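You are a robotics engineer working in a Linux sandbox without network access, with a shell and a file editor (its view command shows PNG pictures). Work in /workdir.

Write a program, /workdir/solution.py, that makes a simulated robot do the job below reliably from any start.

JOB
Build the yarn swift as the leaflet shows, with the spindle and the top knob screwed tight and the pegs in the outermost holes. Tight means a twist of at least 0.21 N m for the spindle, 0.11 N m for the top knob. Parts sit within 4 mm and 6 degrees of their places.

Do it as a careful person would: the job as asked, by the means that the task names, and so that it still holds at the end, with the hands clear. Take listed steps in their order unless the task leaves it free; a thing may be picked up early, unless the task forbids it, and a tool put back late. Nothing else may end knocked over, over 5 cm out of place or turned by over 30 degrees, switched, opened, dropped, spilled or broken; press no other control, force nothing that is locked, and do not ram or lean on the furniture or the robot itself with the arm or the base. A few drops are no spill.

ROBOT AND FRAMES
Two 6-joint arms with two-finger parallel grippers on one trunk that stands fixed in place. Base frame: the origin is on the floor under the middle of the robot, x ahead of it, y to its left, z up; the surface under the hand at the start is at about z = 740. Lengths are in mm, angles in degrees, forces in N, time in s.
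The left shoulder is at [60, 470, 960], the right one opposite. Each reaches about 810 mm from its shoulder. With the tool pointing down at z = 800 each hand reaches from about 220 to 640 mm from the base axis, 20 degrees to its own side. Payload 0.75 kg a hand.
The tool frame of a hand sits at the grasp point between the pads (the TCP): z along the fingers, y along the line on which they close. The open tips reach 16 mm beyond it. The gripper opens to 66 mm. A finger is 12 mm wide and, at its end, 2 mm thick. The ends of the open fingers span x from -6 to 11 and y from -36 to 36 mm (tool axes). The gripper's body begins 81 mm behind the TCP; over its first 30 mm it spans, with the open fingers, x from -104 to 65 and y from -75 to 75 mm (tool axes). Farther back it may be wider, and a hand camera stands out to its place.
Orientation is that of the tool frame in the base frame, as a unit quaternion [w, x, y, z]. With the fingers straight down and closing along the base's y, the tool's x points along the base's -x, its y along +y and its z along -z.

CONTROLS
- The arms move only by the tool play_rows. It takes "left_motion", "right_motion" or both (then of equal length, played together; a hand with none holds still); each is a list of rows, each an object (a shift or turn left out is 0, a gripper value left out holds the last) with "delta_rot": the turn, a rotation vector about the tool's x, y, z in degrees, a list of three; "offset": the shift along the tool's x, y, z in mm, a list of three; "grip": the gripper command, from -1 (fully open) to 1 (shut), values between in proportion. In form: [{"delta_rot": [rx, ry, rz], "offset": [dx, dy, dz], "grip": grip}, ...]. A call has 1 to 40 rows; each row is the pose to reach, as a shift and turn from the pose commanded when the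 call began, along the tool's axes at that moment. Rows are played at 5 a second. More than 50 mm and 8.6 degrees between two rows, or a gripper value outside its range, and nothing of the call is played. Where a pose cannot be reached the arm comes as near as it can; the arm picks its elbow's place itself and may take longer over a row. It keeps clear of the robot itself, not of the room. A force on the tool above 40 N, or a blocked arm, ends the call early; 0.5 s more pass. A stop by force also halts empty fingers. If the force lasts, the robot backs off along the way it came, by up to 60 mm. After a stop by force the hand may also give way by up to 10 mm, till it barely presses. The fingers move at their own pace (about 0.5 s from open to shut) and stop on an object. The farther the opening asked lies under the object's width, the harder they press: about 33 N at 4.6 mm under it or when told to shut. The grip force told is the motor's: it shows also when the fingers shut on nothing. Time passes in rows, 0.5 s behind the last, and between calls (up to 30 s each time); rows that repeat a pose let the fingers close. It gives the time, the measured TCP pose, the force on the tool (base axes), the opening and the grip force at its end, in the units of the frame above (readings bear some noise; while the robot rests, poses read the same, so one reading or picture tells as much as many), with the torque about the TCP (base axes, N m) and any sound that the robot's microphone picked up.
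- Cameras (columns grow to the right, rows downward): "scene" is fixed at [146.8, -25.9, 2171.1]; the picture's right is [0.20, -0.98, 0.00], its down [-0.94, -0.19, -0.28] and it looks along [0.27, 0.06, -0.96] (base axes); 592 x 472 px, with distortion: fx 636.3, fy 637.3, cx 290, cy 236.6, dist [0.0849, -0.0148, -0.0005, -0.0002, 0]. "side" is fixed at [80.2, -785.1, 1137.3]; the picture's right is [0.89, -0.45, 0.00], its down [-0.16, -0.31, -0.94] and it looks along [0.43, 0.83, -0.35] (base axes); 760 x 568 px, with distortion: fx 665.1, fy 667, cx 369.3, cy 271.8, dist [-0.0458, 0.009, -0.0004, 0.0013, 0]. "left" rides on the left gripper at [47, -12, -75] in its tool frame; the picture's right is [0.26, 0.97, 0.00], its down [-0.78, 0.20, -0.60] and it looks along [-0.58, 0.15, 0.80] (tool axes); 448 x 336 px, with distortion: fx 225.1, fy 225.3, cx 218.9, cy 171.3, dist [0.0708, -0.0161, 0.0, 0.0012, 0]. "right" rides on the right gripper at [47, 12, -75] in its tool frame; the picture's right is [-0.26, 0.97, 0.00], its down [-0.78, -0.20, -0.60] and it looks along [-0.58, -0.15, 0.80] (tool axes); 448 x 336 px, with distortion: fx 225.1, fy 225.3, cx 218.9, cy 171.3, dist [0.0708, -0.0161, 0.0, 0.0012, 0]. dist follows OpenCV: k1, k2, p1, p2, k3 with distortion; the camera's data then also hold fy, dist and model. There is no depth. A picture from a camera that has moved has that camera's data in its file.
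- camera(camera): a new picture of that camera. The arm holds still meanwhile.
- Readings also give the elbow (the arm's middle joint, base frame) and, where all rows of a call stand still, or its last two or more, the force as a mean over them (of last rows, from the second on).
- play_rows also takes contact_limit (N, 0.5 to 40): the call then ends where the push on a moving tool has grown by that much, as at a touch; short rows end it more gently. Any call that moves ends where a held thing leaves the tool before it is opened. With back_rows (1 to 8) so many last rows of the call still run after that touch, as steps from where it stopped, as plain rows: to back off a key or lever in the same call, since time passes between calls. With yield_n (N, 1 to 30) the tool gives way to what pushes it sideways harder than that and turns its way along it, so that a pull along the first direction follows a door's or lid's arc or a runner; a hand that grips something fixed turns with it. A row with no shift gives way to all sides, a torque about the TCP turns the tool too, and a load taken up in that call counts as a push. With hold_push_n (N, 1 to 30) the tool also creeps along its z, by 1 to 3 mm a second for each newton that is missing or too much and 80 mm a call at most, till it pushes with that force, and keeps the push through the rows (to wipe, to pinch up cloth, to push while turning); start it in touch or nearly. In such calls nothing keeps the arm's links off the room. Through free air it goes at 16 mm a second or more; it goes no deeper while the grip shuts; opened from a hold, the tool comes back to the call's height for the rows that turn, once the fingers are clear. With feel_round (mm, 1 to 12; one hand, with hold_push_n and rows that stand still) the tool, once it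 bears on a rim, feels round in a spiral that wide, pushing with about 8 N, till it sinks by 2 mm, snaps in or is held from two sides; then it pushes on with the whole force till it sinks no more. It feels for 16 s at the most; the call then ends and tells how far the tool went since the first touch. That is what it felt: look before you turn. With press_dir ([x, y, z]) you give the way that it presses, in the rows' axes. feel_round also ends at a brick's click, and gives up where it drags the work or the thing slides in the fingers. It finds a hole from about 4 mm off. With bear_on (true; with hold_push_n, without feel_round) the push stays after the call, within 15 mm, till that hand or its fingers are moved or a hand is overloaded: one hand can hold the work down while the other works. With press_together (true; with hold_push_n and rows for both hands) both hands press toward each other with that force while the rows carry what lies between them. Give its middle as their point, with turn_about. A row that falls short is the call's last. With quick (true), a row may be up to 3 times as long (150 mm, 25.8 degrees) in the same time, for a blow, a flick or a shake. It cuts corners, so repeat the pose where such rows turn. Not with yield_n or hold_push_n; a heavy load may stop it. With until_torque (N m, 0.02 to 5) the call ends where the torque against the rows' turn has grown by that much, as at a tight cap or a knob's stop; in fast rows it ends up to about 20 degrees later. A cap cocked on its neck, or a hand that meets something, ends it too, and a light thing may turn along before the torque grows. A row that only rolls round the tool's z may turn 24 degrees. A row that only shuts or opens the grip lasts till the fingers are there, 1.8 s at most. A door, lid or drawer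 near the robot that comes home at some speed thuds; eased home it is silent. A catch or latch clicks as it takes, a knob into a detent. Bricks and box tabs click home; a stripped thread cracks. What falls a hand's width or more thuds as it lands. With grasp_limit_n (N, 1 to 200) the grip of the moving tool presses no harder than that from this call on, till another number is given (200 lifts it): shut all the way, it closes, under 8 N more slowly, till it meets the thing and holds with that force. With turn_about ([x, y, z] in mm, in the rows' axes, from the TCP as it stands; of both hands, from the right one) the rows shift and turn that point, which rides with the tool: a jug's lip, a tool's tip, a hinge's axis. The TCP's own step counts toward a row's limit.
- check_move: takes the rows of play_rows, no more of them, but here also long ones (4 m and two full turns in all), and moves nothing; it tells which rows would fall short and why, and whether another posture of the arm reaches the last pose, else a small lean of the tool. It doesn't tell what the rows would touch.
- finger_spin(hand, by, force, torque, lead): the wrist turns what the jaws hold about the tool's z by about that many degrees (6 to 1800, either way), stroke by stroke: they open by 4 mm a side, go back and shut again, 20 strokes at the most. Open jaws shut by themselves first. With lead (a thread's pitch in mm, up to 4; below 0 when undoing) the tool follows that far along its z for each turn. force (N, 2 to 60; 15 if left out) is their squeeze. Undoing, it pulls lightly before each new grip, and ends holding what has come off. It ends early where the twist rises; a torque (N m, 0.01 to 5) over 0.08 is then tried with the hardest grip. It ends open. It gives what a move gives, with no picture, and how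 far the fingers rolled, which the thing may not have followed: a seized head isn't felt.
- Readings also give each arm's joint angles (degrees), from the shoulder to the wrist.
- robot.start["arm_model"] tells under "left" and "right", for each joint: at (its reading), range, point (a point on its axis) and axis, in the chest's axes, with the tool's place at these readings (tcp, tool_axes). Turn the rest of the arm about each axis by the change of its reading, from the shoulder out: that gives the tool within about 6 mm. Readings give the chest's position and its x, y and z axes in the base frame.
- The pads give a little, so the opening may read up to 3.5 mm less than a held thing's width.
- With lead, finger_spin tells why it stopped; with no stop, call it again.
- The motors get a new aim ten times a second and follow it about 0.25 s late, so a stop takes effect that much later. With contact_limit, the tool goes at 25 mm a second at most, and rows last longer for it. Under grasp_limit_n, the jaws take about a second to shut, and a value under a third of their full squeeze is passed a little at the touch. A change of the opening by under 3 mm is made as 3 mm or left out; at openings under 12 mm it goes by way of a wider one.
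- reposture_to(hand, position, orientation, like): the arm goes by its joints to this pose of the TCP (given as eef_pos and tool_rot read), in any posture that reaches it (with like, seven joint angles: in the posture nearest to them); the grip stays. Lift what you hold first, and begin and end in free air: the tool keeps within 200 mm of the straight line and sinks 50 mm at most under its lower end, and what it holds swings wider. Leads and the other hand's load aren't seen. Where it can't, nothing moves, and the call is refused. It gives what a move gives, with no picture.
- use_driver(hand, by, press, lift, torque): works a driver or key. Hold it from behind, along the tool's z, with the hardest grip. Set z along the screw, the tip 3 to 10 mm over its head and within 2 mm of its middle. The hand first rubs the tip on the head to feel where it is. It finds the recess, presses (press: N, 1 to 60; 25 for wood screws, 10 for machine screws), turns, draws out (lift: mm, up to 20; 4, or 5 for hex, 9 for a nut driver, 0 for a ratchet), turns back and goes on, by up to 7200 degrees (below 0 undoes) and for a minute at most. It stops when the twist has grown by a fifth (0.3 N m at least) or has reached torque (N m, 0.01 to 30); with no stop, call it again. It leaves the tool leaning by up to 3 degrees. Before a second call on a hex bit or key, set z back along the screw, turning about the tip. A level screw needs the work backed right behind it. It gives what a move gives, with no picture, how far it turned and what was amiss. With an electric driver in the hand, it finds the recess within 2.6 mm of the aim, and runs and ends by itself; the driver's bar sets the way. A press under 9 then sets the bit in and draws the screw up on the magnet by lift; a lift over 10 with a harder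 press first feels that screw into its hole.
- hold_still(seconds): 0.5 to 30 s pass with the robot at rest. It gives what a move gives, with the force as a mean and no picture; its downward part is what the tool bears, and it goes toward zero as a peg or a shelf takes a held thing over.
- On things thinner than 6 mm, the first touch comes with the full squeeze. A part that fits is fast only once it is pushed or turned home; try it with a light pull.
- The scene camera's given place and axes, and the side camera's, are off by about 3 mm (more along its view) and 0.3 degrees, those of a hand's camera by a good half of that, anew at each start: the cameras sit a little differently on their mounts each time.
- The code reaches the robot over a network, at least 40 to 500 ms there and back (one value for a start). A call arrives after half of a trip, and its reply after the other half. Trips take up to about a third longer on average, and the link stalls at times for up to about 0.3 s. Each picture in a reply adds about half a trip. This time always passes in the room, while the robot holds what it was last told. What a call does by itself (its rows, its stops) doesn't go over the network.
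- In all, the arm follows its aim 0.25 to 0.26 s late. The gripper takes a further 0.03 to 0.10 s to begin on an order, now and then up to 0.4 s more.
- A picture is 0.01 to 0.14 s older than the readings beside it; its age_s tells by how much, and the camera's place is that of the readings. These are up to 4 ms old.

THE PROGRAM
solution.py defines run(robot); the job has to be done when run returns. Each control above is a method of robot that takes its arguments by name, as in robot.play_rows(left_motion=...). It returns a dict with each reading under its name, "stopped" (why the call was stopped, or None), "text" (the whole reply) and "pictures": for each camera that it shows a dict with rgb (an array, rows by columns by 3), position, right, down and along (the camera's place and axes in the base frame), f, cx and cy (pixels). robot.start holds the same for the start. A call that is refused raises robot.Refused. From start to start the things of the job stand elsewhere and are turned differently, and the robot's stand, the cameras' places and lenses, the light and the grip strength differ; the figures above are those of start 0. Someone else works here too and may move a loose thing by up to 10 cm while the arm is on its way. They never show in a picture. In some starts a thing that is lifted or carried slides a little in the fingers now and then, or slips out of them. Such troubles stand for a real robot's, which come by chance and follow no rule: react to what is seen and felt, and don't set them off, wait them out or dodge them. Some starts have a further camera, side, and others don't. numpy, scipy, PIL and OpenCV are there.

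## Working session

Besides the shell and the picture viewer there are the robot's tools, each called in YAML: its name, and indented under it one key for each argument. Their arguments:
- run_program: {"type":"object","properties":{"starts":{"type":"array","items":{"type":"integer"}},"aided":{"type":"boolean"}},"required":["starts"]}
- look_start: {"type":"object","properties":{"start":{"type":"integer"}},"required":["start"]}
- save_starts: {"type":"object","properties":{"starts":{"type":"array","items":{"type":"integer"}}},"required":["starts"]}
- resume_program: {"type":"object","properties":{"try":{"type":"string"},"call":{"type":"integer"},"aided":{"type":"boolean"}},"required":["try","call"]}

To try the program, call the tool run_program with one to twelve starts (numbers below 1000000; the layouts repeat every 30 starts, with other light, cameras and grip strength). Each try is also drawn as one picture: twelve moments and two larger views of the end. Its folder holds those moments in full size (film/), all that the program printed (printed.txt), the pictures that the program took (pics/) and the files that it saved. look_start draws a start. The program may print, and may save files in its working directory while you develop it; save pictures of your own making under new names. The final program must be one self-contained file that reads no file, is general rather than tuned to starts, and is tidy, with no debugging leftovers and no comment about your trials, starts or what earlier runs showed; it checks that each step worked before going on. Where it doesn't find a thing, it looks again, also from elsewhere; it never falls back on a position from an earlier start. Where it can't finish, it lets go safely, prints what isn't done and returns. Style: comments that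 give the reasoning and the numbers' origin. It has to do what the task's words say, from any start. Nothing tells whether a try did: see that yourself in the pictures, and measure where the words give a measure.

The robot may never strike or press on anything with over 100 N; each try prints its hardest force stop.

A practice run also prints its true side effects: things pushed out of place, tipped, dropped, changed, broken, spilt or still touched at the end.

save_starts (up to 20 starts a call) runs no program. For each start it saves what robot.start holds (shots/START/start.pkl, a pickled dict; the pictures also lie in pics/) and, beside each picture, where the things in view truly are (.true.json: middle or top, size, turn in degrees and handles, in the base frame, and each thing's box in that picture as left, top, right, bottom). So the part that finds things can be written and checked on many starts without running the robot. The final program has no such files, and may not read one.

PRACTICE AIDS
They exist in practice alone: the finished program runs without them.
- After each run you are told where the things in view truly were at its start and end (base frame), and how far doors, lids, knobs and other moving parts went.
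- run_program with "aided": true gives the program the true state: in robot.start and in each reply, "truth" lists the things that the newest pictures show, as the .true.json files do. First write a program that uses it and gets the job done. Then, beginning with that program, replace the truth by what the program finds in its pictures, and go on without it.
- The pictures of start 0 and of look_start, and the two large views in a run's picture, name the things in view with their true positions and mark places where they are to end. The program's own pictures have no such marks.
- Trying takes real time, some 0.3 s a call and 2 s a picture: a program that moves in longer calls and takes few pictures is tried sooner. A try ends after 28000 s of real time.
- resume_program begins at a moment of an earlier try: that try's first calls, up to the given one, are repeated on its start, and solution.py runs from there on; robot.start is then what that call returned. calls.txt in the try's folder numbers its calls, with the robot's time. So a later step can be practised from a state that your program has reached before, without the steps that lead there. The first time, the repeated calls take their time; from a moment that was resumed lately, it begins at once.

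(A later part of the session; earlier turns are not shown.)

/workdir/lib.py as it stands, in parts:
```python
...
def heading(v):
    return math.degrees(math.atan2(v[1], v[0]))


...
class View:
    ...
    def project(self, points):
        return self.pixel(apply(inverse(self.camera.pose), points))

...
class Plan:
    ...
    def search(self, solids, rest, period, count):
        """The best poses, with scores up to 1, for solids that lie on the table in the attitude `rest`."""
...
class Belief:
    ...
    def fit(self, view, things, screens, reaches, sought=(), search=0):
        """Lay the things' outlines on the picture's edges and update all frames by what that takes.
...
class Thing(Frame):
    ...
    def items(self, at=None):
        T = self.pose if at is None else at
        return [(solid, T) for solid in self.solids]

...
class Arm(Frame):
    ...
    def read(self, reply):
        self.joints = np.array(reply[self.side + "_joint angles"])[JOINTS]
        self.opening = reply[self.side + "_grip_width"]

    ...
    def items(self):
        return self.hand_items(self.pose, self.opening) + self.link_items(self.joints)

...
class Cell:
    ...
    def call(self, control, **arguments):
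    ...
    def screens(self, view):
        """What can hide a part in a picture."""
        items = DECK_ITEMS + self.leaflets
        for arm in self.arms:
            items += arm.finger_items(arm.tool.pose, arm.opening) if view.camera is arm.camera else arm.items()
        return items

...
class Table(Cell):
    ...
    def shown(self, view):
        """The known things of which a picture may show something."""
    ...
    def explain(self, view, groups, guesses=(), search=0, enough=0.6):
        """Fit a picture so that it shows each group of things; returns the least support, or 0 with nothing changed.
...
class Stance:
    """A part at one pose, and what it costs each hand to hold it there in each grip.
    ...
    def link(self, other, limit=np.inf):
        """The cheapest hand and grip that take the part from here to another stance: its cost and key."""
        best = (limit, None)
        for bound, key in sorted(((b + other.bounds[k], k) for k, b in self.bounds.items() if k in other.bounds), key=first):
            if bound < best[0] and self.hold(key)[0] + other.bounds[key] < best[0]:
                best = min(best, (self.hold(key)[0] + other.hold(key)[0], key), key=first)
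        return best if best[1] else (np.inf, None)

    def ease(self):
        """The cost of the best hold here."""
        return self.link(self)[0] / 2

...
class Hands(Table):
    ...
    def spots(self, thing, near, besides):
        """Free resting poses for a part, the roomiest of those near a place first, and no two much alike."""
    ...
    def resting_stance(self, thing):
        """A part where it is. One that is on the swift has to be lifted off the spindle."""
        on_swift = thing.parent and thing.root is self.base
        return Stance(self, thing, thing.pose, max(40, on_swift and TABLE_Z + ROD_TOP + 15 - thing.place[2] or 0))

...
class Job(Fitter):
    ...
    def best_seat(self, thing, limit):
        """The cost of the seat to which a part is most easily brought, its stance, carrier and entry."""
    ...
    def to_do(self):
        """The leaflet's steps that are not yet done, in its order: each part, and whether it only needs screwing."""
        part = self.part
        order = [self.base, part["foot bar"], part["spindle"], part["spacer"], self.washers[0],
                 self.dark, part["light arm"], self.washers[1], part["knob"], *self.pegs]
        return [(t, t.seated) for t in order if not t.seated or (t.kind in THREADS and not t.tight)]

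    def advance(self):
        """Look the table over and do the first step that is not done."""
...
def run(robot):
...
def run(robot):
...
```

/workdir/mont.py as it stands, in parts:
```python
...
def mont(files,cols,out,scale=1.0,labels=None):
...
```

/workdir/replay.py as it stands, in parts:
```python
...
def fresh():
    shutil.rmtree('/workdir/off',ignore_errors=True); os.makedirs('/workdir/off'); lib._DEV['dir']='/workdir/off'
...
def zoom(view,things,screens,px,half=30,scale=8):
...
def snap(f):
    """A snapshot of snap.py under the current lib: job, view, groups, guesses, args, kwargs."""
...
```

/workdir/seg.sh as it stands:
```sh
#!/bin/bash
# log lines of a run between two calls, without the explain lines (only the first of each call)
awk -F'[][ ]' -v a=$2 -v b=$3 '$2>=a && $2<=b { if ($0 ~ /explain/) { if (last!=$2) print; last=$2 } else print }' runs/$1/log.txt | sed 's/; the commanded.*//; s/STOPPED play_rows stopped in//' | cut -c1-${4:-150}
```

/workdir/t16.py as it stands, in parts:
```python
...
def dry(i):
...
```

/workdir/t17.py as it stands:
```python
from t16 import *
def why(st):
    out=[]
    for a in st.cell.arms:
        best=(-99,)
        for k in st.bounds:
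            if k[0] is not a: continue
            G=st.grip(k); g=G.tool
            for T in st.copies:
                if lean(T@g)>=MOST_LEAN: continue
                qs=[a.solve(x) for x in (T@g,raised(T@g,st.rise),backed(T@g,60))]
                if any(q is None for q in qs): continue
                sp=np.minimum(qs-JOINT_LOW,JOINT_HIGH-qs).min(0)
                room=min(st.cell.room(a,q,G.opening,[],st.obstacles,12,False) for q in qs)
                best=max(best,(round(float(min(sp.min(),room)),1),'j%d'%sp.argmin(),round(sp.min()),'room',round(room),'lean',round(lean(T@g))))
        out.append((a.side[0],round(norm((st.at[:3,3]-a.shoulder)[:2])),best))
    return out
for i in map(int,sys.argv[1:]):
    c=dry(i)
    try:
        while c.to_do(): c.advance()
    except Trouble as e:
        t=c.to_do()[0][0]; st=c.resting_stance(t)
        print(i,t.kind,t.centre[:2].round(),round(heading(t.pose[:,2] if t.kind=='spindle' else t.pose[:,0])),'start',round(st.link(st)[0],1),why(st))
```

```bash
cd /workdir && cat > t22.py <<'EOF'
"""t22.py half scale cols RUN:call[:where] ... : zoom on a snapshot after its explain. where: tip | mid"""
import replay,lib,numpy as np,mont,sys,glob
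replay.fresh(); ims=[];lab=[]
lib.SHOW=lambda *a:None
half,scale,cols=map(int,sys.argv[1:4])
for spec in sys.argv[4:]:
    run,call,*w=spec.split(':'); run=run if '_' in run else '032_'+run
    f=sorted(glob.glob('snaps/%s_start%s/%04d_*'%(*run.split('_'),int(call))))[0]
    job,view,groups,guesses,a,k=replay.snap(f)
    t=groups[0][0] if len(groups[0])==1 else groups[-1][0]
    t=next((x.held for x in job.arms if x.held),t)
    if not job.explain(view,groups,guesses,*a,**k):
        job.belief.fit(view,list(dict.fromkeys(job.shown(view)+sum(groups,[]))),job.screens(view),(7,5,3,3),groups[0],(a or [k.get('search',0)])[0])
    ims.append(replay.zoom(view,job.shown(view),job.screens(view),view.project(t.place if w==['tip'] else t.centre),half,scale)); lab.append('%s %s %.0f/%.0f'%(spec,t.kind,t.seen,t.expected))
mont.mont(ims,cols,'v/a.png',1,lab)
EOF
sleep 200; cat off/s1.txt off/s2.txt | grep 032_; grep -a 'clasp\|in hand' runs/032_start14/log.txt | tail -19 | cut -c1-70
```

```text
032_start0 308 69
032_start13 407 99
032_start19 252 69
032_start5 604 146
032_start9 662 155
032_start14 581 133
[349 785] in hand [-0.21  0.04  0.47] [ 0.17  0.54 -0.05]
[446 1042] clasp [ 0.02 -0.19 -0.05] [ 0.9   0.66 -0.02]
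[448 1044] in hand [0.5  0.32 0.21] [-0.43  0.69  0.1 ]
[450 1051] in hand [-2.01 -0.21  0.03] [ 0.25 -2.31  0.04]
[452 1054] in hand [-0.16 -0.1   0.06] [ 0.17 -0.19  0.01]
[474 1088] clasp [ 0.26 -0.3  -0.08] [ 1.24  0.63 -0.24]
[476 1091] in hand [-0.64 -0.07  0.29] [ 0.13 -0.73  0.03]
[479 1102] in hand [ 0.69  0.09 -0.2 ] [-0.06  0.92  0.05]
[481 1105] in hand [-0.71 -0.03  0.3 ] [ 0.01 -0.85  0.04]
[516 1175] clasp [ 0.59 -0.14 -0.01] [ 0.97  0.61 -0.03]
[518 1178] in hand [0.82 0.14 0.04] [-0.14  1.01  0.05]
[520 1184] in hand [-0.41  0.    0.24] [ 0.   -0.39  0.02]
[522 1186] in hand [-0.28 -0.02  0.08] [-0.01 -0.27  0.01]
[531 1200] in hand [-1.83 -0.1   0.23] [ 0.05 -2.09 -0.03]
[533 1202] in hand [-0.43 -0.08 -0.07] [ 0.06 -0.52 -0.01]
[564 1268] clasp [-0.15  0.14  0.01] [ 0.62  0.45 -0.03]
[566 1270] in hand [0.71 0.27 0.15] [-0.35  0.98  0.07]
[568 1275] in hand [-1.43 -0.15  0.1 ] [ 0.2  -1.66  0.01]
[570 1278] in hand [-0.12 -0.08  0.04] [ 0.08 -0.1  -0.01]
```

```bash
cd /workdir && python3 t22.py 26 8 4 14:448:tip 14:450:tip 14:452:tip 14:518:tip 14:520:tip 14:522:tip 14:531:tip 14:533:tip
```

```text
(no output)
```

View /workdir/v/a.png

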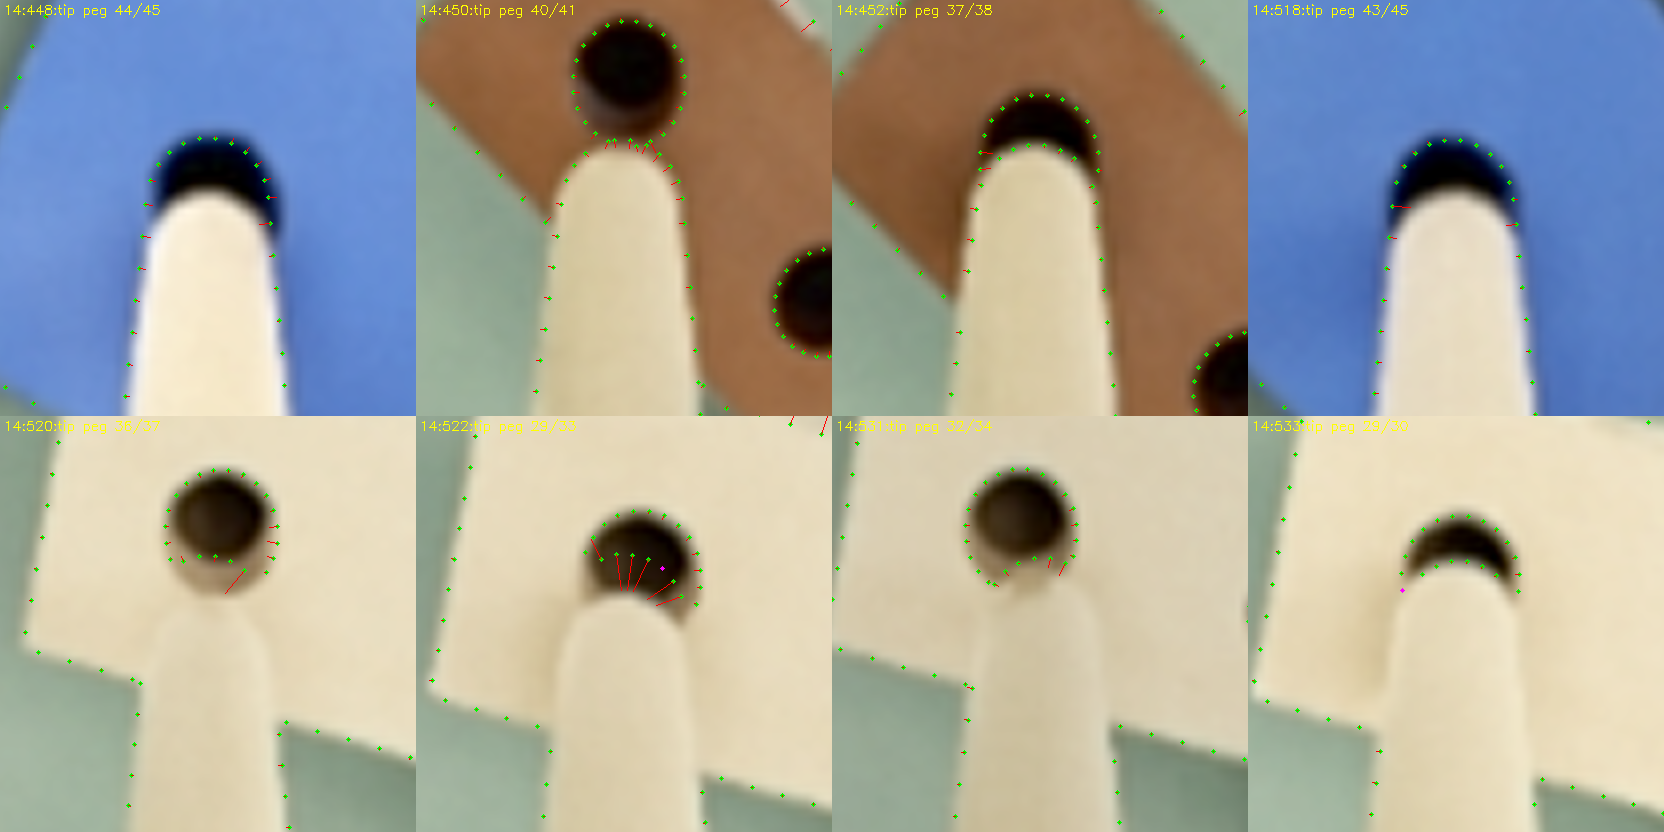

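```bash
cd /workdir && ./seg.sh 032_start13 376 406 110;  ./seg.sh 032_start13 258 266 150; python3 t22.py 50 4 4 13:378 13:384 13:392 13:395 13:397 13:403 13:406 13:263
```

```text
[378 752] shut washer 30.8 32
[379 752] explain [('washer', 46, 61, '')]
[379 752] clasp [ 0.69  0.06 -0.45] [ 0.08 -0.23 -0.07]
[381 755] explain [('washer', 59, 72, '')]
[381 755] in hand [-0.33 -0.03 -0.21] [ 0.04  0.26 -0.03]
[383 760] explain [('dark arm', 255, 285, ''), ('washer', 69, 76, '')]
[383 760] in hand [ 0.04 -0.04  0.02] [-0.09  0.25  0.06]
[384 762] lower 31 [-0.39  1.05 29.86]
[385 762] explain [('dark arm', 240, 295, ''), ('washer', 61, 72, '')]
[385 762] in hand [-0.04 -0.05 -0.03] [-0.05  0.24  0.01]
[386 764] lower 26 [-1.08 -0.06 25.9 ]
[387 765] lower 23 [-0.76 -0.97 23.63]
[388 766] lower 21 [ 0.54 -0.78 21.82]
[389 768] lower 12 [-0.06  0.03 11.17]
[390 770] lower 2 [ 0.93 -0.83  8.41]
[391 773]  row 3 (left hand): it sank and bears again, or is held from two sides
[391 773] felt [ 0.69 -1.59  0.12]
[392 773] explain [('dark arm', 207, 276, 'blank'), ('washer', 28, 61, '')]
[392 773] in hand [ 4.2  -0.29 -2.84] [-0.1  -7.98  0.01]
[392 773] pushed [-3.37  2.5   0.83]
[392 773] RETRY the washer does not go into its place
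[395 782] explain [('dark arm', 229, 267, ''), ('washer', 44, 86, '')]
[395 782] in hand [-1.94  0.05 -1.38] [ 0.06 11.94  0.03]
[396 785] lower 31 [ 0.73 -0.04 32.96]
[397 785] explain [('dark arm', 221, 270, ''), ('washer', 58, 67, '')]
[397 785] in hand [-0.74  0.05  1.21] [-0.03 -0.5   0.06]
[398 787] lower 26 [ 0.98  1.39 24.38]
[399 788] lower 23 [ 0.85 -0.42 22.37]
[400 789] lower 21 [ 0.   -0.91 21.92]
[401 791] lower 12 [ 2.36 -3.49 21.48]
[402 800]  row 3 (left hand): it sank and bears again, or is held from two sides
[402 800] felt [ 1.69 -2.94 15.67]
[403 800] explain [('dark arm', 202, 279, ''), ('washer', 5, 67, 'blank')]
[403 800] RETRY the washer or its place is not seen as expected
[406 807] explain [('dark arm', 238, 277, ''), ('washer', 4, 63, 'blank')]
[406 807] RETRY the washer or its place is not seen as expected
[406 807] TROUBLE washer the washer or its place is not seen as expected
[406 807] RECOVER there is nowhere to put the washer down
[406 807] RECOVER there is nowhere to put the washer down
[406 807] RECOVER there is nowhere to put the washer down
[406 807] TROUBLE washer there is nowhere to put the washer down
[406 807] RECOVER there is nowhere to put the washer down
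[406 807] RECOVER there is nowhere to put the washer down
[406 807] RECOVER there is nowhere to put the washer down
[406 807] TROUBLE washer there is nowhere to put the washer down
[406 807] RECOVER there is nowhere to put the washer down
[406 807] RECOVER there is nowhere to put the washer down
[406 807] RECOVER there is nowhere to put the washer down
[406 807] TROUBLE washer there is nowhere to put the washer down
[406 807] RECOVER there is nowhere to put the washer down
[406 807] RECOVER there is nowhere to put the washer down
[406 807] RECOVER there is nowhere to put the washer down
[406 807] TROUBLE washer there is nowhere to put the washer down
[406 807] RECOVER there is nowhere to put the washer down
[406 807] RECOVER there is nowhere to put the washer down
[406 807] RECOVER there is nowhere to put the washer down
[406 807] TROUBLE washer there is nowhere to put the washer down
[406 807] RECOVER there is nowhere to put the washer down
[406 807] RECOVER there is nowhere to put the washer down
[406 807] RECOVER there is nowhere to put the washer down
[258 552] explain [('dark arm', 108, 142, '')]
[258 552] sight dark arm [-0.25 -0.23  0.  ]
[260 556] shut dark arm 33.6 34
[261 556] explain [('dark arm', 75, 135, 'blank')]
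[261 556] clasp [ 0. -0.  0.] [ 0.  0. -0.]
[263 558] explain [('dark arm', 92, 135, 'blank')]
[263 558] TROUBLE dark arm the dark arm or its place is not seen as expected
[265 561] explain [('dark arm', 98, 137, '')]
[265 561] in hand [-0.34  0.23 -0.32] [-0.26 -0.51  0.09]Traceback (most recent call last):
  File "/workdir/t22.py", line 8, in <module>
    f=sorted(glob.glob('snaps/%s_start%s/%04d_*'%(*run.split('_'),int(call))))[0]
      ~~~~~~~~~~~~~~~~~~~~~~~~~~~~~~~~~~~~~~~~~~~~~~~~~~~~~~~~~~~~~~~~~~~~~~~~^^^
IndexError: list index out of range
```

View /workdir/v/a.png

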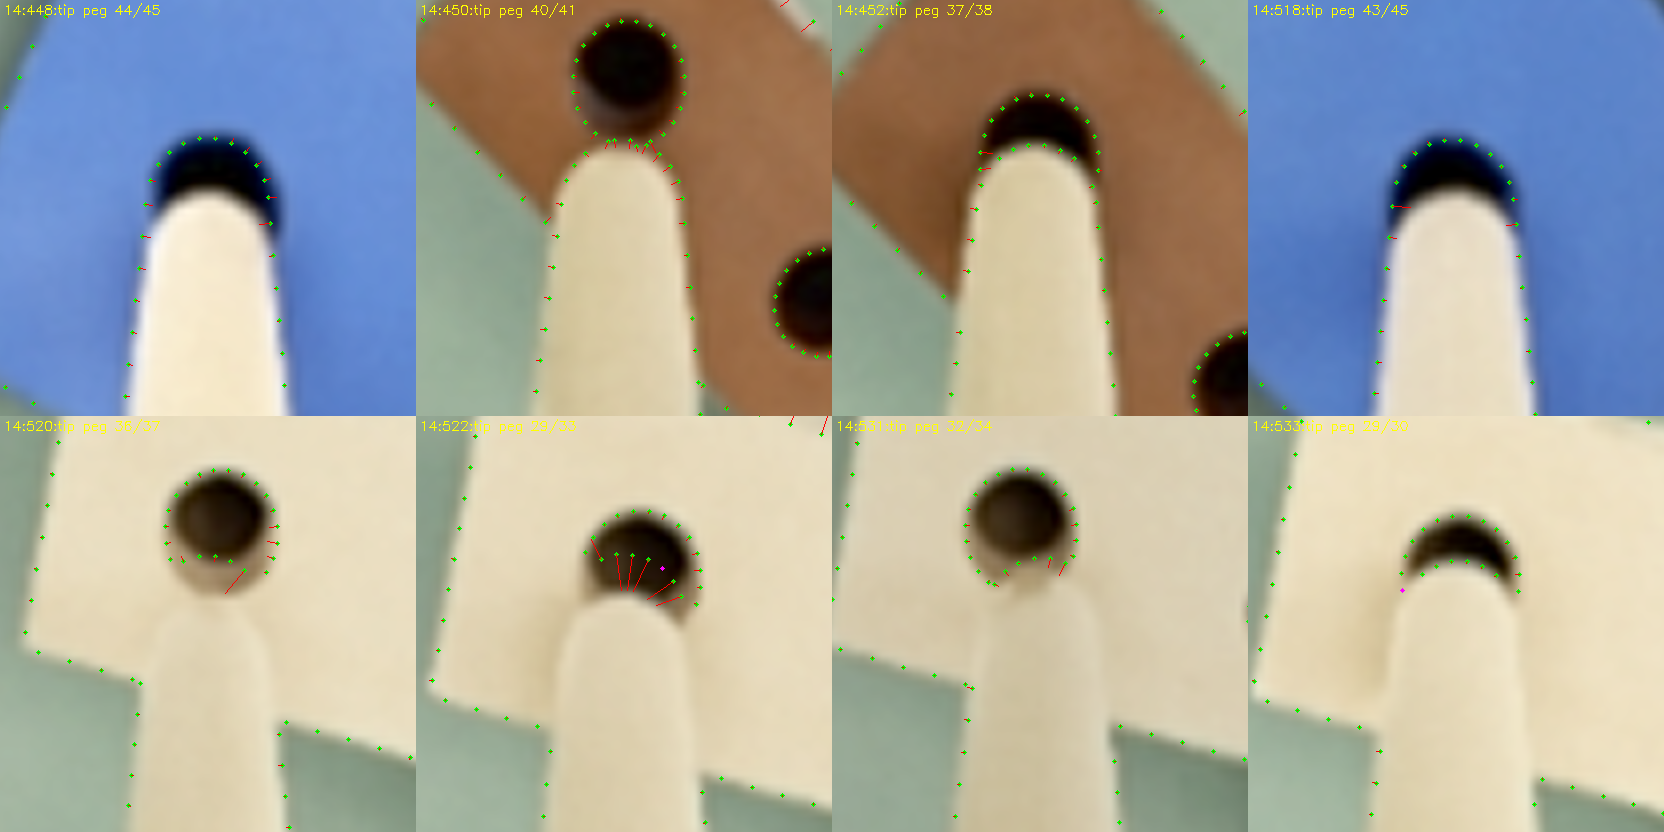

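```bash
cd /workdir && python3 t22.py 66 3 4 13:379 13:385 13:392 13:395 13:397 13:403 13:406 13:263
```

```text
(no output)
```

View /workdir/v/a.png

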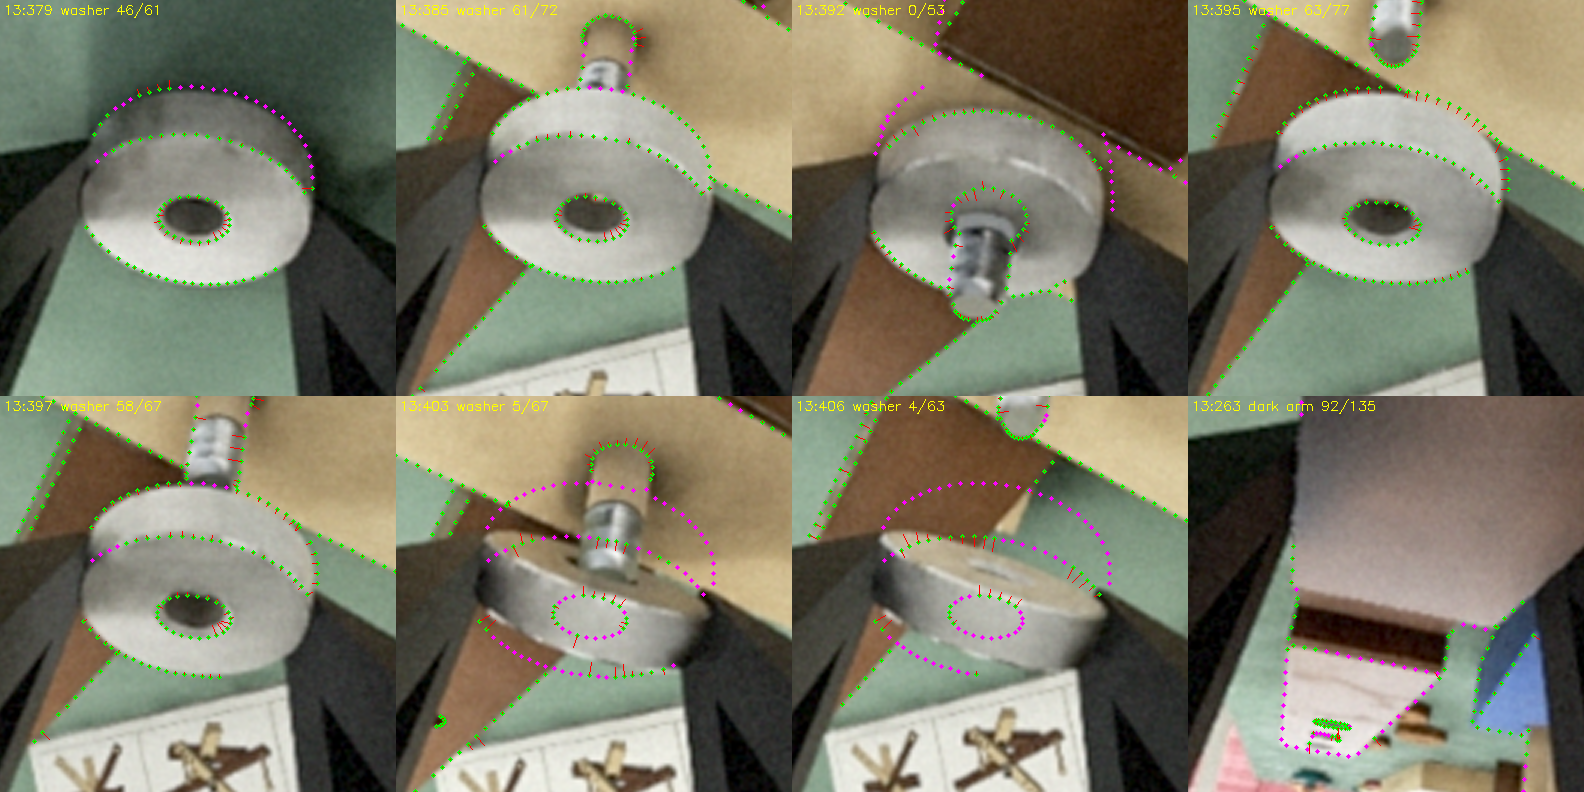

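```bash
cd /workdir && ./seg.sh 032_start9 100 166 140 | cut -c1-140; python3 t22.py 90 2 4 9:110 9:117 9:124 9:131 9:149 0:107 0:137 0:144
```

```text
[100 176] explain [('spindle', 112, 120, '')]
[100 176] in hand [ 0.05  0.   -0.15] [ 0.01 -0.18 -0.18]
[105 182] down [1.41 0.41 0.3 ]
[108 184] explain [('spindle', 83, 100, '')]
[108 184] sight spindle [-1.25 -0.27 -0.04]
[108 184] fetch spindle 6.43 ('left', 52.0740119987172, (29.5, 42.5, 0.0, False))
[110 193] explain [('spindle', 36, 71, '')]
[110 193] find spindle True [(0.57, 0.48, array([523., 333.])), (0.46, 0.12, array([521., 406.])), (0.28, 0.45, array([521., 382.]))]
[110 193] TROUBLE spindle the spindle is not as it was
[115 203] review []
[115 203] SAVED spindle_115 after call 115
[115 203] fetch spindle 6.42 ('left', 44.14117222779814, (29.5, 42.5, 0.0, False))
[117 209] explain [('spindle', 37, 73, '')]
[117 209] find spindle True [(0.58, 0.66, array([524., 325.])), (0.52, 0.22, array([523., 399.]))]
[117 209] TROUBLE spindle the spindle is not as it was
[122 218] review []
[122 218] SAVED spindle_122 after call 122
[122 218] fetch spindle 6.76 ('left', 55.96268134929436, (29.5, 42.5, 0.0, False))
[124 225] explain [('spindle', 31, 70, '')]
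[124 225] find spindle False [(0.56, 0.14, array([515., 342.])), (0.45, 0.4, array([527., 405.])), (0.28, 0.49, array([520., 381.]))]
[124 225] TROUBLE spindle the spindle is not as it was
[129 235] review []
[129 235] find spindle True [(0.56, 0.9, array([523., 322.]))]
[129 235] SAVED spindle_129 after call 129
[129 235] fetch spindle 6.8 ('left', 51.987862484221694, (29.5, 42.5, 0.0, False))
[131 242] explain [('spindle', 46, 76, '')]
[131 242] sight spindle [ 0.78  0.84 -0.51]
[133 243] explain [('spindle', 48, 84, '')]
[133 243] sight spindle [ 0.34 -1.76 -0.58]
[136 247] shut spindle 28.5 29.5
[137 247] explain [('spindle', 36, 72, '')]
[137 247] clasp [-1.1   0.53  0.34] [-0.5  -0.05 -0.39]
[139 249] explain [('spindle', 65, 96, '')]
[139 249] in hand [-0.02 -0.19 -0.51] [-0.22  0.12 -0.13]
[141 258] explain [('base bar', 147, 162, ''), ('spindle', 91, 104, '')]
[141 258] in hand [-0.11 -0.07 -0.34] [ 0.09 -0.41  0.16]
[142 259] lower 24 [ 0.65  2.58 23.37]
[143 259] explain [('base bar', 132, 150, ''), ('spindle', 82, 99, '')]
[143 259] in hand [-0.02 -0.06 -0.17] [ 0.03 -0.11  0.04]
[144 261] lower 19 [-0.6   1.09 17.71]
[145 262] lower 16 [-0.17  1.21 15.21]
[146 262] lower 14 [-1.21 -0.38 14.7 ]
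[147 264] lower 5 [-0.18 -0.55 11.01]
[148 276]  row 3 (left hand): it sank and bears again, or is held from two sides
[148 276] felt [ 7.76  3.31 -2.07]
[149 276] explain [('base bar', 126, 179, ''), ('spindle', 18, 68, 'blank')]
[149 276] RETRY the spindle or its place is not seen as expected
[152 283] explain [('base bar', 161, 174, ''), ('spindle', 76, 99, '')]
[152 283] in hand [-0.51  0.05 -0.91] [0.14 1.45 0.31]
[153 284] lower 24 [-0.44 -1.8  24.59]
[154 284] explain [('base bar', 146, 160, ''), ('spindle', 90, 106, '')]
[154 284] in hand [0.31 0.18 0.03] [ 0.24 -0.86  0.13]
[155 286] lower 19 [-0.19  0.71 19.52]
[156 287] lower 16 [ 0.36  0.25 16.91]
[157 288] lower 14 [-0.06 -0.34 12.65]
[158 289] lower 5 [-0.31 -0.13  5.37]
[159 291] lower -3 [ 0.11 -0.4  -1.19]
[160 291] explain [('base bar', 163, 179, ''), ('spindle', 67, 102, '')]
[160 291] in hand [ 0.33 -0.06 -1.17] [ 0.04  0.59 -0.1 ]
[160 291] pushed [ 0.2   0.63 -0.14]
[164 294] explain [('base bar', 205, 241, ''), ('spindle', 55, 85, '')]
[164 294] seated spindle [0.9  0.01 0.75] [-0.12 -0.68 -0.  ]
[166 300] review []
[166 300] SAVED spindle_screw_166 after call 166
```

View /workdir/v/a.png

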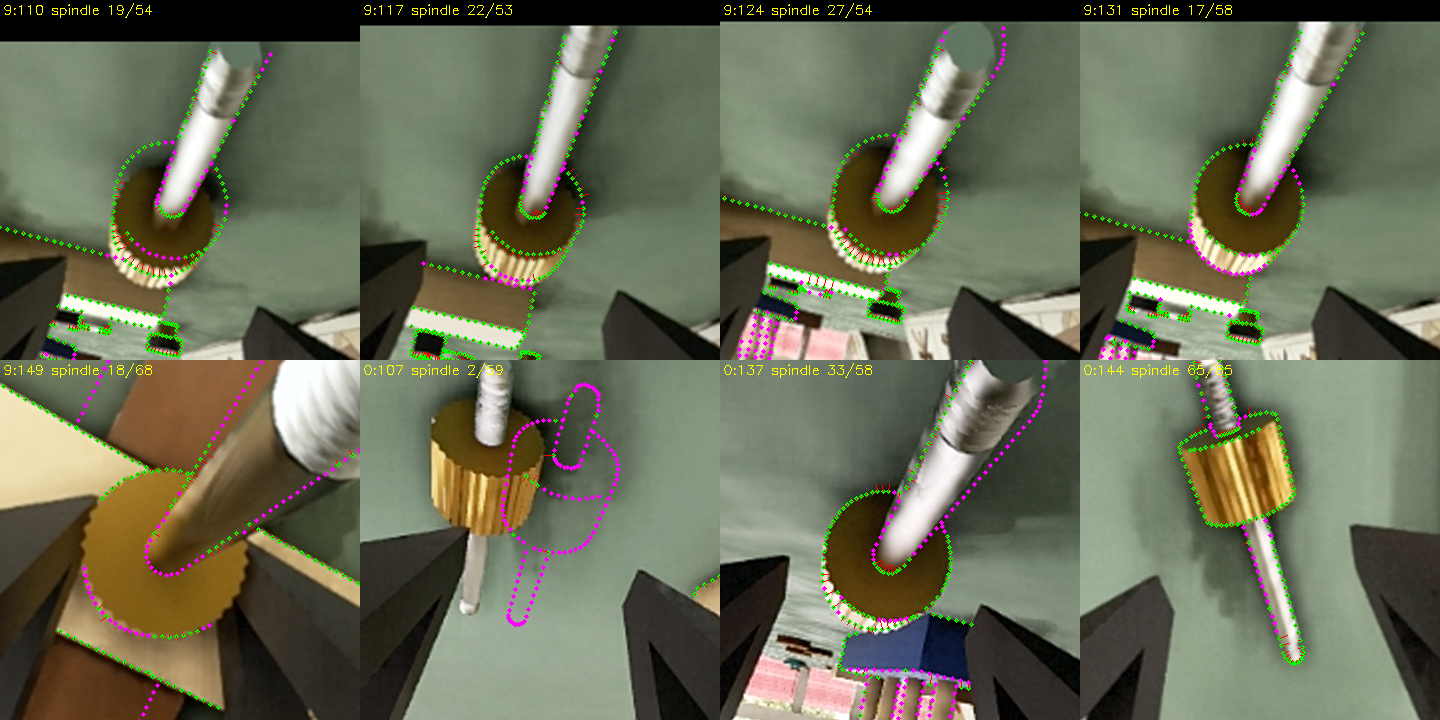

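```bash
cd /workdir && for d in runs/0[23]*_start*; do [ -f $d/log.txt ] && awk -v d=$d '/SAVED/{s=$4} /left the tool|has left the jaws/{print d, s, substr($0,1,60)}' $d/log.txt; done | head -30; ls -d runs/0[23]*_start* | wc -l; python3 t17.py 11 26 22 2>&1 | cut -c1-220; python3 t16.py v/a.png 2 10 11 22 26 24 >/dev/null
```

```text
runs/027_start6 footbar_61 [71 162] STOPPED play_rows stopped in row 5 (left hand): the
runs/027_start6 footbar_61 [71 162] TROUBLE foot bar a move was stopped: stopped in row
runs/031_start0 basebar_24 [50 110] STOPPED play_rows stopped in row 6 (left hand): the
runs/031_start0 basebar_24 [50 110] TROUBLE base bar a move was stopped: stopped in row
runs/031_start19 darkarm_447 [461 1103] STOPPED play_rows stopped in row 13 (left hand): 
runs/031_start19 darkarm_447 [461 1103] RETRY a move was stopped: stopped in row 13 (left
runs/031_start19 darkarm_447 [461 1103] TROUBLE dark arm a move was stopped: stopped in r
26
11 dark arm [ 308. -310.] -94 start 0.3 [('l', 819, (-99,)), ('r', 295, (12.0, 'j5', 37, 'room', 12, 'lean', 20))]
26 dark arm [ 267. -253.] -91 start 0.3 [('l', 752, (-10.6, 'j1', -11, 'room', 12, 'lean', 34)), ('r', 300, (12.0, 'j5', 39, 'room', 12, 'lean', 16))]
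22 spindle [539. 495.] 165 start inf [('l', 530, (-9.8, 'j1', 25, 'room', -10, 'lean', 42)), ('r', 1089, (-99,))]
```

View /workdir/v/a.png

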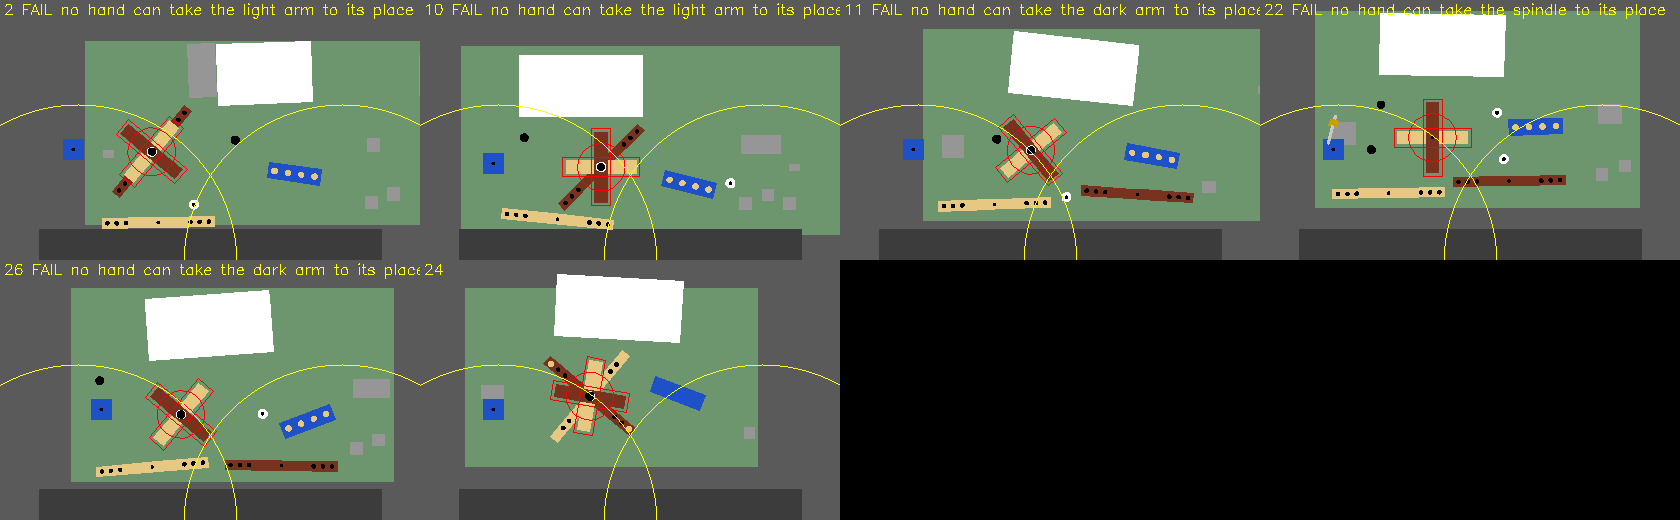

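```bash
cd /workdir && cat > t30.py <<'EOF'
from t17 import *
for i in (11,26):
    c=dry(i)
    try:
        while c.to_do(): c.advance()
    except Trouble as e:
        t=c.to_do()[0][0]; st=c.resting_stance(t)
        cost,goal,carrier,entry=c.best_seat(t,np.inf)
        print(i,cost,goal and goal.at[:3,3],goal and heading(goal.at[:,0]),goal and st.link(goal),goal and goal.ease(), goal and goal.link(goal)[1][0].side)
        for n,(k,at) in enumerate(c.spots(t,(st.at[:3,3]+goal.at[:3,3])/2,())):
            s=Stance(c,t,at)
            if n<8: print(round(k,2),at[:2,3],round(heading(at[:,0])),goal.link(s)[0],st.link(s)[0])
        print(n)
EOF
python3 t30.py 2>&1 | cut -c1-200
```

```text
11 3.2874614441892356 [465.  70. 814.] 130.0 (inf, None) 0.655765930427977 left
0.23 [ 425. -180.] 30 inf 0.15269298683642463
0.32 [ 365. -240.] 60 inf 0.18869614644335808
0.42 [ 365. -285.] 75 inf 0.781547642261591
0.44 [ 395. -240.] 45 inf 1.5901142275887916
0.48 [ 395. -240.] 75 inf 0.5983136869971787
0.51 [ 350. -285.] 90 inf 0.27424006194802203
0.53 [ 320. -315.] 75 inf 0.24115185241807405
0.54 [ 530. -240.] 120 inf 0.9818445335422722
284
26 3.020887285529284 [450. 105. 814.] -40.000000000000014 (inf, None) 0.38002498193067985 left
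0.3 [435. -85.] 0 inf 0.2546192514352216
0.31 [ 435. -100.] 15 inf 0.21446034453470889
0.31 [ 435. -100.] 165 inf 0.2891298607723516
0.33 [ 420. -130.] 30 inf 0.17405287403066896
0.43 [ 300. -235.] 90 inf 0.2538711981407341
0.49 [ 360. -190.] 60 inf 0.18296433856343733
0.52 [ 315. -250.] 75 inf 0.849846574871048
0.59 [ 465. -130.] 150 inf 0.392235573791498
115
```

```bash
cd /workdir && cat > t31.py <<'EOF'
import re,glob,sys,collections
import numpy as np
E={'footbar':12,'spindle':12,'spacer':65,'darkarm':37,'lightarm':28,'knob':3.3,'peg':16}
res=collections.defaultdict(list); errs=collections.defaultdict(list)
for d in sorted(glob.glob('runs/0[23]*_start*')):
    try: L=open(d+'/log.txt').read().split('\n')
    except: continue
    kind=None; low=[]
    for l in L:
        m=re.search(r'SAVED ([a-z]+)_',l)
        if m: kind=m[1]
        m=re.search(r'\] lower (\S+) \[(.*)\]',l)
        if m: low.append((float(m[1]),np.array(m[2].split(),float)))
        elif 'in hand' in l or 'explain' in l: continue
        elif low:
            if len(low)>=5 and low[0][0]-low[1][0]>3:
                e=low[0][0]-12
                if 3<e<66:
                    hov=low[3][1]; nxt=low[4][1]
                    caught=nxt[2]>e-3
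                    res[kind+'%d'%e].append('%s%.1f/%+.0f'%('X'*int(caught),np.hypot(*hov[:2]),hov[2]-e))
                    for i in range(4): errs[i].append(np.r_[low[i][1][:2],low[i][1][2]-low[i][0]])
            low=[]
for k,v in res.items(): print(k,' '.join(sorted(v,key=lambda s:float(s.strip('X').split('/')[0]))))
for i in range(4):
    e=np.array(errs[i]); print(i,len(e),e.mean(0).round(2),e.std(0).round(2),np.percentile(np.hypot(e[:,0],e[:,1]),[25,50,75,90]).round(2))
for i in range(3): print(np.corrcoef(np.array(errs[i])[:,:2].ravel(),np.array(errs[i+1])[:,:2].ravel())[0,1].round(2))
EOF
python3 t31.py
```

```text
footbar12 0.1/+1 0.2/+1 0.2/+2 0.3/+1 0.3/+1 X0.4/+2 0.5/+3 0.6/+2 0.6/+2 X0.6/+1 0.8/+2 1.2/+2 1.2/+2 1.2/+2 X1.8/+2
spindle12 0.1/+3 0.1/+1 0.1/+1 0.2/+1 0.3/+1 0.8/+1 0.8/+3 0.8/-1 1.0/+0 1.3/+1 X1.3/+3 X1.5/+2 2.3/+1
spacer65 0.4/+2 0.5/+2 0.7/+1 0.7/+3 0.7/+3 0.8/+0 1.0/+1 X1.1/+2 X1.2/+3 X1.2/+1 1.3/+3 X1.4/+3 X1.4/+2 1.8/-1
washer45 0.2/+2 0.3/+3 0.4/+2 0.6/+1 0.7/+1 0.7/+2 0.8/+3 0.8/+2 X1.0/+0 1.0/+3 X1.0/+2 1.2/+2
darkarm37 X0.1/+1 0.5/+0 0.5/-0 X0.5/+2 X0.6/+2 X0.6/+2 X0.7/+3 0.7/+1 0.8/+2 X0.8/+2 0.9/+1 X1.0/+0 X1.1/+3 X1.1/+3 1.1/+2 X1.2/+3 X1.3/+3 X1.6/+3 2.2/+4
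lightarm28 0.3/+3 0.5/+2 0.6/+2 0.7/+2 1.0/-0 1.2/+3 1.3/+1 1.4/+3 1.4/-0
washer19 0.1/+4 0.6/+2 0.7/-2 0.8/+4 0.9/+2 0.9/+3 X0.9/+3 1.0/+2 X1.5/+2
knob3 X0.4/-0 0.4/+1 1.0/+1 X1.1/+1 1.3/+2 X1.8/+3
peg16 0.1/+1 0.3/+2 0.3/+3 0.4/+1 0.5/+1 0.5/+0 0.5/+1 0.5/-1 0.5/+3 0.8/+3 0.8/+2 1.0/+2 1.2/+3 1.2/+1 1.4/+3 1.5/+0 1.5/+1 X1.6/+2 1.6/+0 1.7/-1 1.7/+1 2.2/+2 3.0/+2 3.3/+2
0 121 [ 0.03 -0.03 -0.19] [1.19 1.12 1.69] [0.77 1.35 1.87 2.51]
1 121 [ 0.06 -0.   -0.  ] [0.94 0.88 1.32] [0.64 0.95 1.34 1.92]
2 121 [ 0.09 -0.06 -0.04] [0.78 0.89 1.27] [0.59 0.9  1.37 1.75]
3 121 [ 0.17 -0.04 -0.08] [0.74 0.76 1.11] [0.5  0.82 1.22 1.55]
0.35
0.22
0.08
```

```bash
cd /workdir && for d in runs/03[12]_start*; do awk -v d=${d:5} '/SAVED/{s=$4} s~/darkarm/ && /fetch dark/{f=$7 substr($8,1,4); gsub(/[(,\x27]/,"",f)} s~/darkarm/ && (/lower (39|3[0-8]|30|20) / || / felt / || /pushed/){ sub(/^\[/,"",$1); $2=""; printf "%s%s | ", (f? "\n" d " " f " " : ""), $0; f="" }' $d/log.txt; done | sed 's/  */ /g; s/lower //g' | cut -c1-250
```

```text
031_start0 left23.9 338 39 [ 0.75 -0.38 39.47] | 339 30 [ 0.62 -0.08 29.44] | 340 20 [ 0.48 0.24 19.59] | 
031_start13 left0.00 302 39 [ 0.65 -2.11 41.17] | 303 30 [-1.53 0.33 28.82] | 304 20 [ 0.18 0.18 20.76] | 
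031_start14 right23.9 276 30 [ 1.7 1.22 37. ] | 277 felt [ 2.9 1.55 29.71] | 279 20 [ 0.8 -1.38 27.54] | 280 felt [-0. -5.75 16.17] | 283 felt [ 9.23 6.89 10.39] | 285 felt [ 5.14 -2.39 -1.05] | 
031_start19 left34.0 283 39 [ 0.21 0.77 38.77] | 284 30 [ 2.06 -0.18 35.15] | 285 felt [ 2.55 -0.3 34.75] | 286 30 [ 4.56 -1.41 34.54] | 287 felt [ 0.58 -0.28 34.86] | 288 30 [ 2.61 -2.25 34.21] | 296 39 [ 0.63 -1.42 40.31] | 297 30 [ 1.96 -0.59 36.4
031_start19 left34.0 382 39 [-0.33 -0.31 38.53] | 383 30 [ 2.68 -2.1 35.95] | 384 felt [ 2.51 -2.86 35.42] | 385 30 [ 8.89 3.27 34.63] | 386 felt [10.88 2.53 34.2 ] | 387 30 [10.73 5.2 34.24] | 395 39 [-0.01 0.69 39.51] | 396 30 [ 1.83 -0.67 36.57] |
031_start3 left11.9 267 30 [ 2.56 -1.04 36.71] | 268 felt [-5.18 1.48 27.61] | 270 20 [ 0.72 -2.75 27.03] | 271 felt [ 1.28 -3.3 25.26] | 272 20 [ 1.56 -2.78 21.21] | 
031_start7 left12.0 306 39 [-0.54 0.72 37.65] | 307 30 [ 0.29 -0.43 30.38] | 308 20 [ 1.04 -1.28 27.01] | 309 felt [-6.54 0.32 -0.03] | 
032_start13 left0.00 312 30 [ 0.17 -0.55 36.36] | 313 felt [0.24 1.32 0.73] | 314 pushed [ 0.8 -0.18 0.2 ] | 318 pushed [ 0.21 -1.08 0.22] | 
032_start14 right24.0 262 39 [-0.61 0.35 37.87] | 263 30 [ 0.48 0.51 28.57] | 264 20 [ 0.24 0.03 17.83] | 266 pushed [0.47 1.98 0.09] | 
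032_start5 left11.9 320 39 [ 0.16 -1.09 39.38] | 321 30 [-0.06 -0.43 30.64] | 322 20 [ 0.87 -1.18 27.34] | 323 felt [4.91 1.4 0.26] | 324 pushed [ 1.02 -0.68 0.2 ] | 327 felt [-0.64 -1.35 -0.25] | 328 pushed [ 0.99 -0.64 0.16] | 330 pushed [ 1.2 -0.7
032_start9 left0.00 335 39 [ 1.33 -0.12 39.98] | 336 30 [ 1.52 -0.65 36.78] | 337 felt [-2.41 1.73 26.75] | 338 pushed [-0.11 0.22 27.35] | 340 20 [ 0.59 -0.67 26.87] | 341 felt [-5.56 -1.3 -0.26] | 342 pushed [ 0.37 -0.46 0.51] | 345 pushed [ 0.93 -
```

```bash
cd /workdir && ./seg.sh 032_start9 618 645 150; python3 t22.py 110 2 3 9:618 9:626 9:630 9:637 5:591 5:596
```

```text
[618 1144] explain [('peg', 59, 70, '')]
[618 1144] in hand [ 0.18 -0.23  0.81] [ 0.05 -0.08 -0.04]
[623 1150] down [ 2.57 -3.13  1.47]
[626 1153] explain [('peg', 3, 40, '')]
[626 1153] RECOVER the peg is not as it was
[628 1157] review [('spindle', 0, 3), ('washer', 0, 0), ('washer', 2, 6), ('spacer', 0, 0)]
[628 1157] find peg block True [(0.76, 0.81, array([ 395., -294.]))]
[628 1157] SAVED peg_628 after call 628
[628 1157] present peg 1.87 0 1.87
[628 1157] fetch peg 1.87 ('right', 23.99999283158732, (19, 32, 0.0, False))
[630 1161] explain [('peg', 3, 26, 'blank')]
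[630 1161] find peg False [(0.39, 0.39, array([ 429., -284.])), (0.34, 0.37, array([ 372., -302.])), (0.33, 0.33, array([ 527., -437.]))]
[630 1161] TROUBLE peg the peg is not as it was
[635 1169] review [('spindle', 0, 3), ('washer', 0, 0), ('washer', 2, 6), ('spacer', 0, 0)]
[635 1169] find peg False []
[635 1169] find peg True [(0.53, 0.47, array([320., 550.])), (0.53, 0.4, array([407., 550.])), (0.53, 0.46, array([570., 550.]))]
[635 1169] SAVED peg_635 after call 635
[635 1169] present peg 2.97 0 2.97
[635 1169] fetch peg inf None
[635 1169] shift peg left 14.0 (19, 32, 0.0, False) [651.08 435.51 746.  ]
[637 1176] explain [('peg', 34, 94, '')]
[637 1176] find peg False []
[637 1176] TROUBLE peg the peg is not as it was
[642 1182] review [('spindle', 0, 3), ('washer', 0, 0), ('washer', 2, 6), ('spacer', 0, 0)]
[642 1182] find peg True [(0.53, 0.47, array([320., 550.])), (0.53, 0.44, array([407., 550.])), (0.52, 0.46, array([379., 550.]))]
[642 1182] SAVED peg_642 after call 642
[642 1182] present peg 2.97 0 2.97
[642 1182] fetch peg inf None
[642 1182] shift peg left 14.0 (19, 29, 0.8, False) [569.49 398.92 746.  ]
[644 1187] explain [('peg', 31, 90, '')]
[644 1187] find peg False []
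[644 1187] TROUBLE peg the peg is not as it was
```

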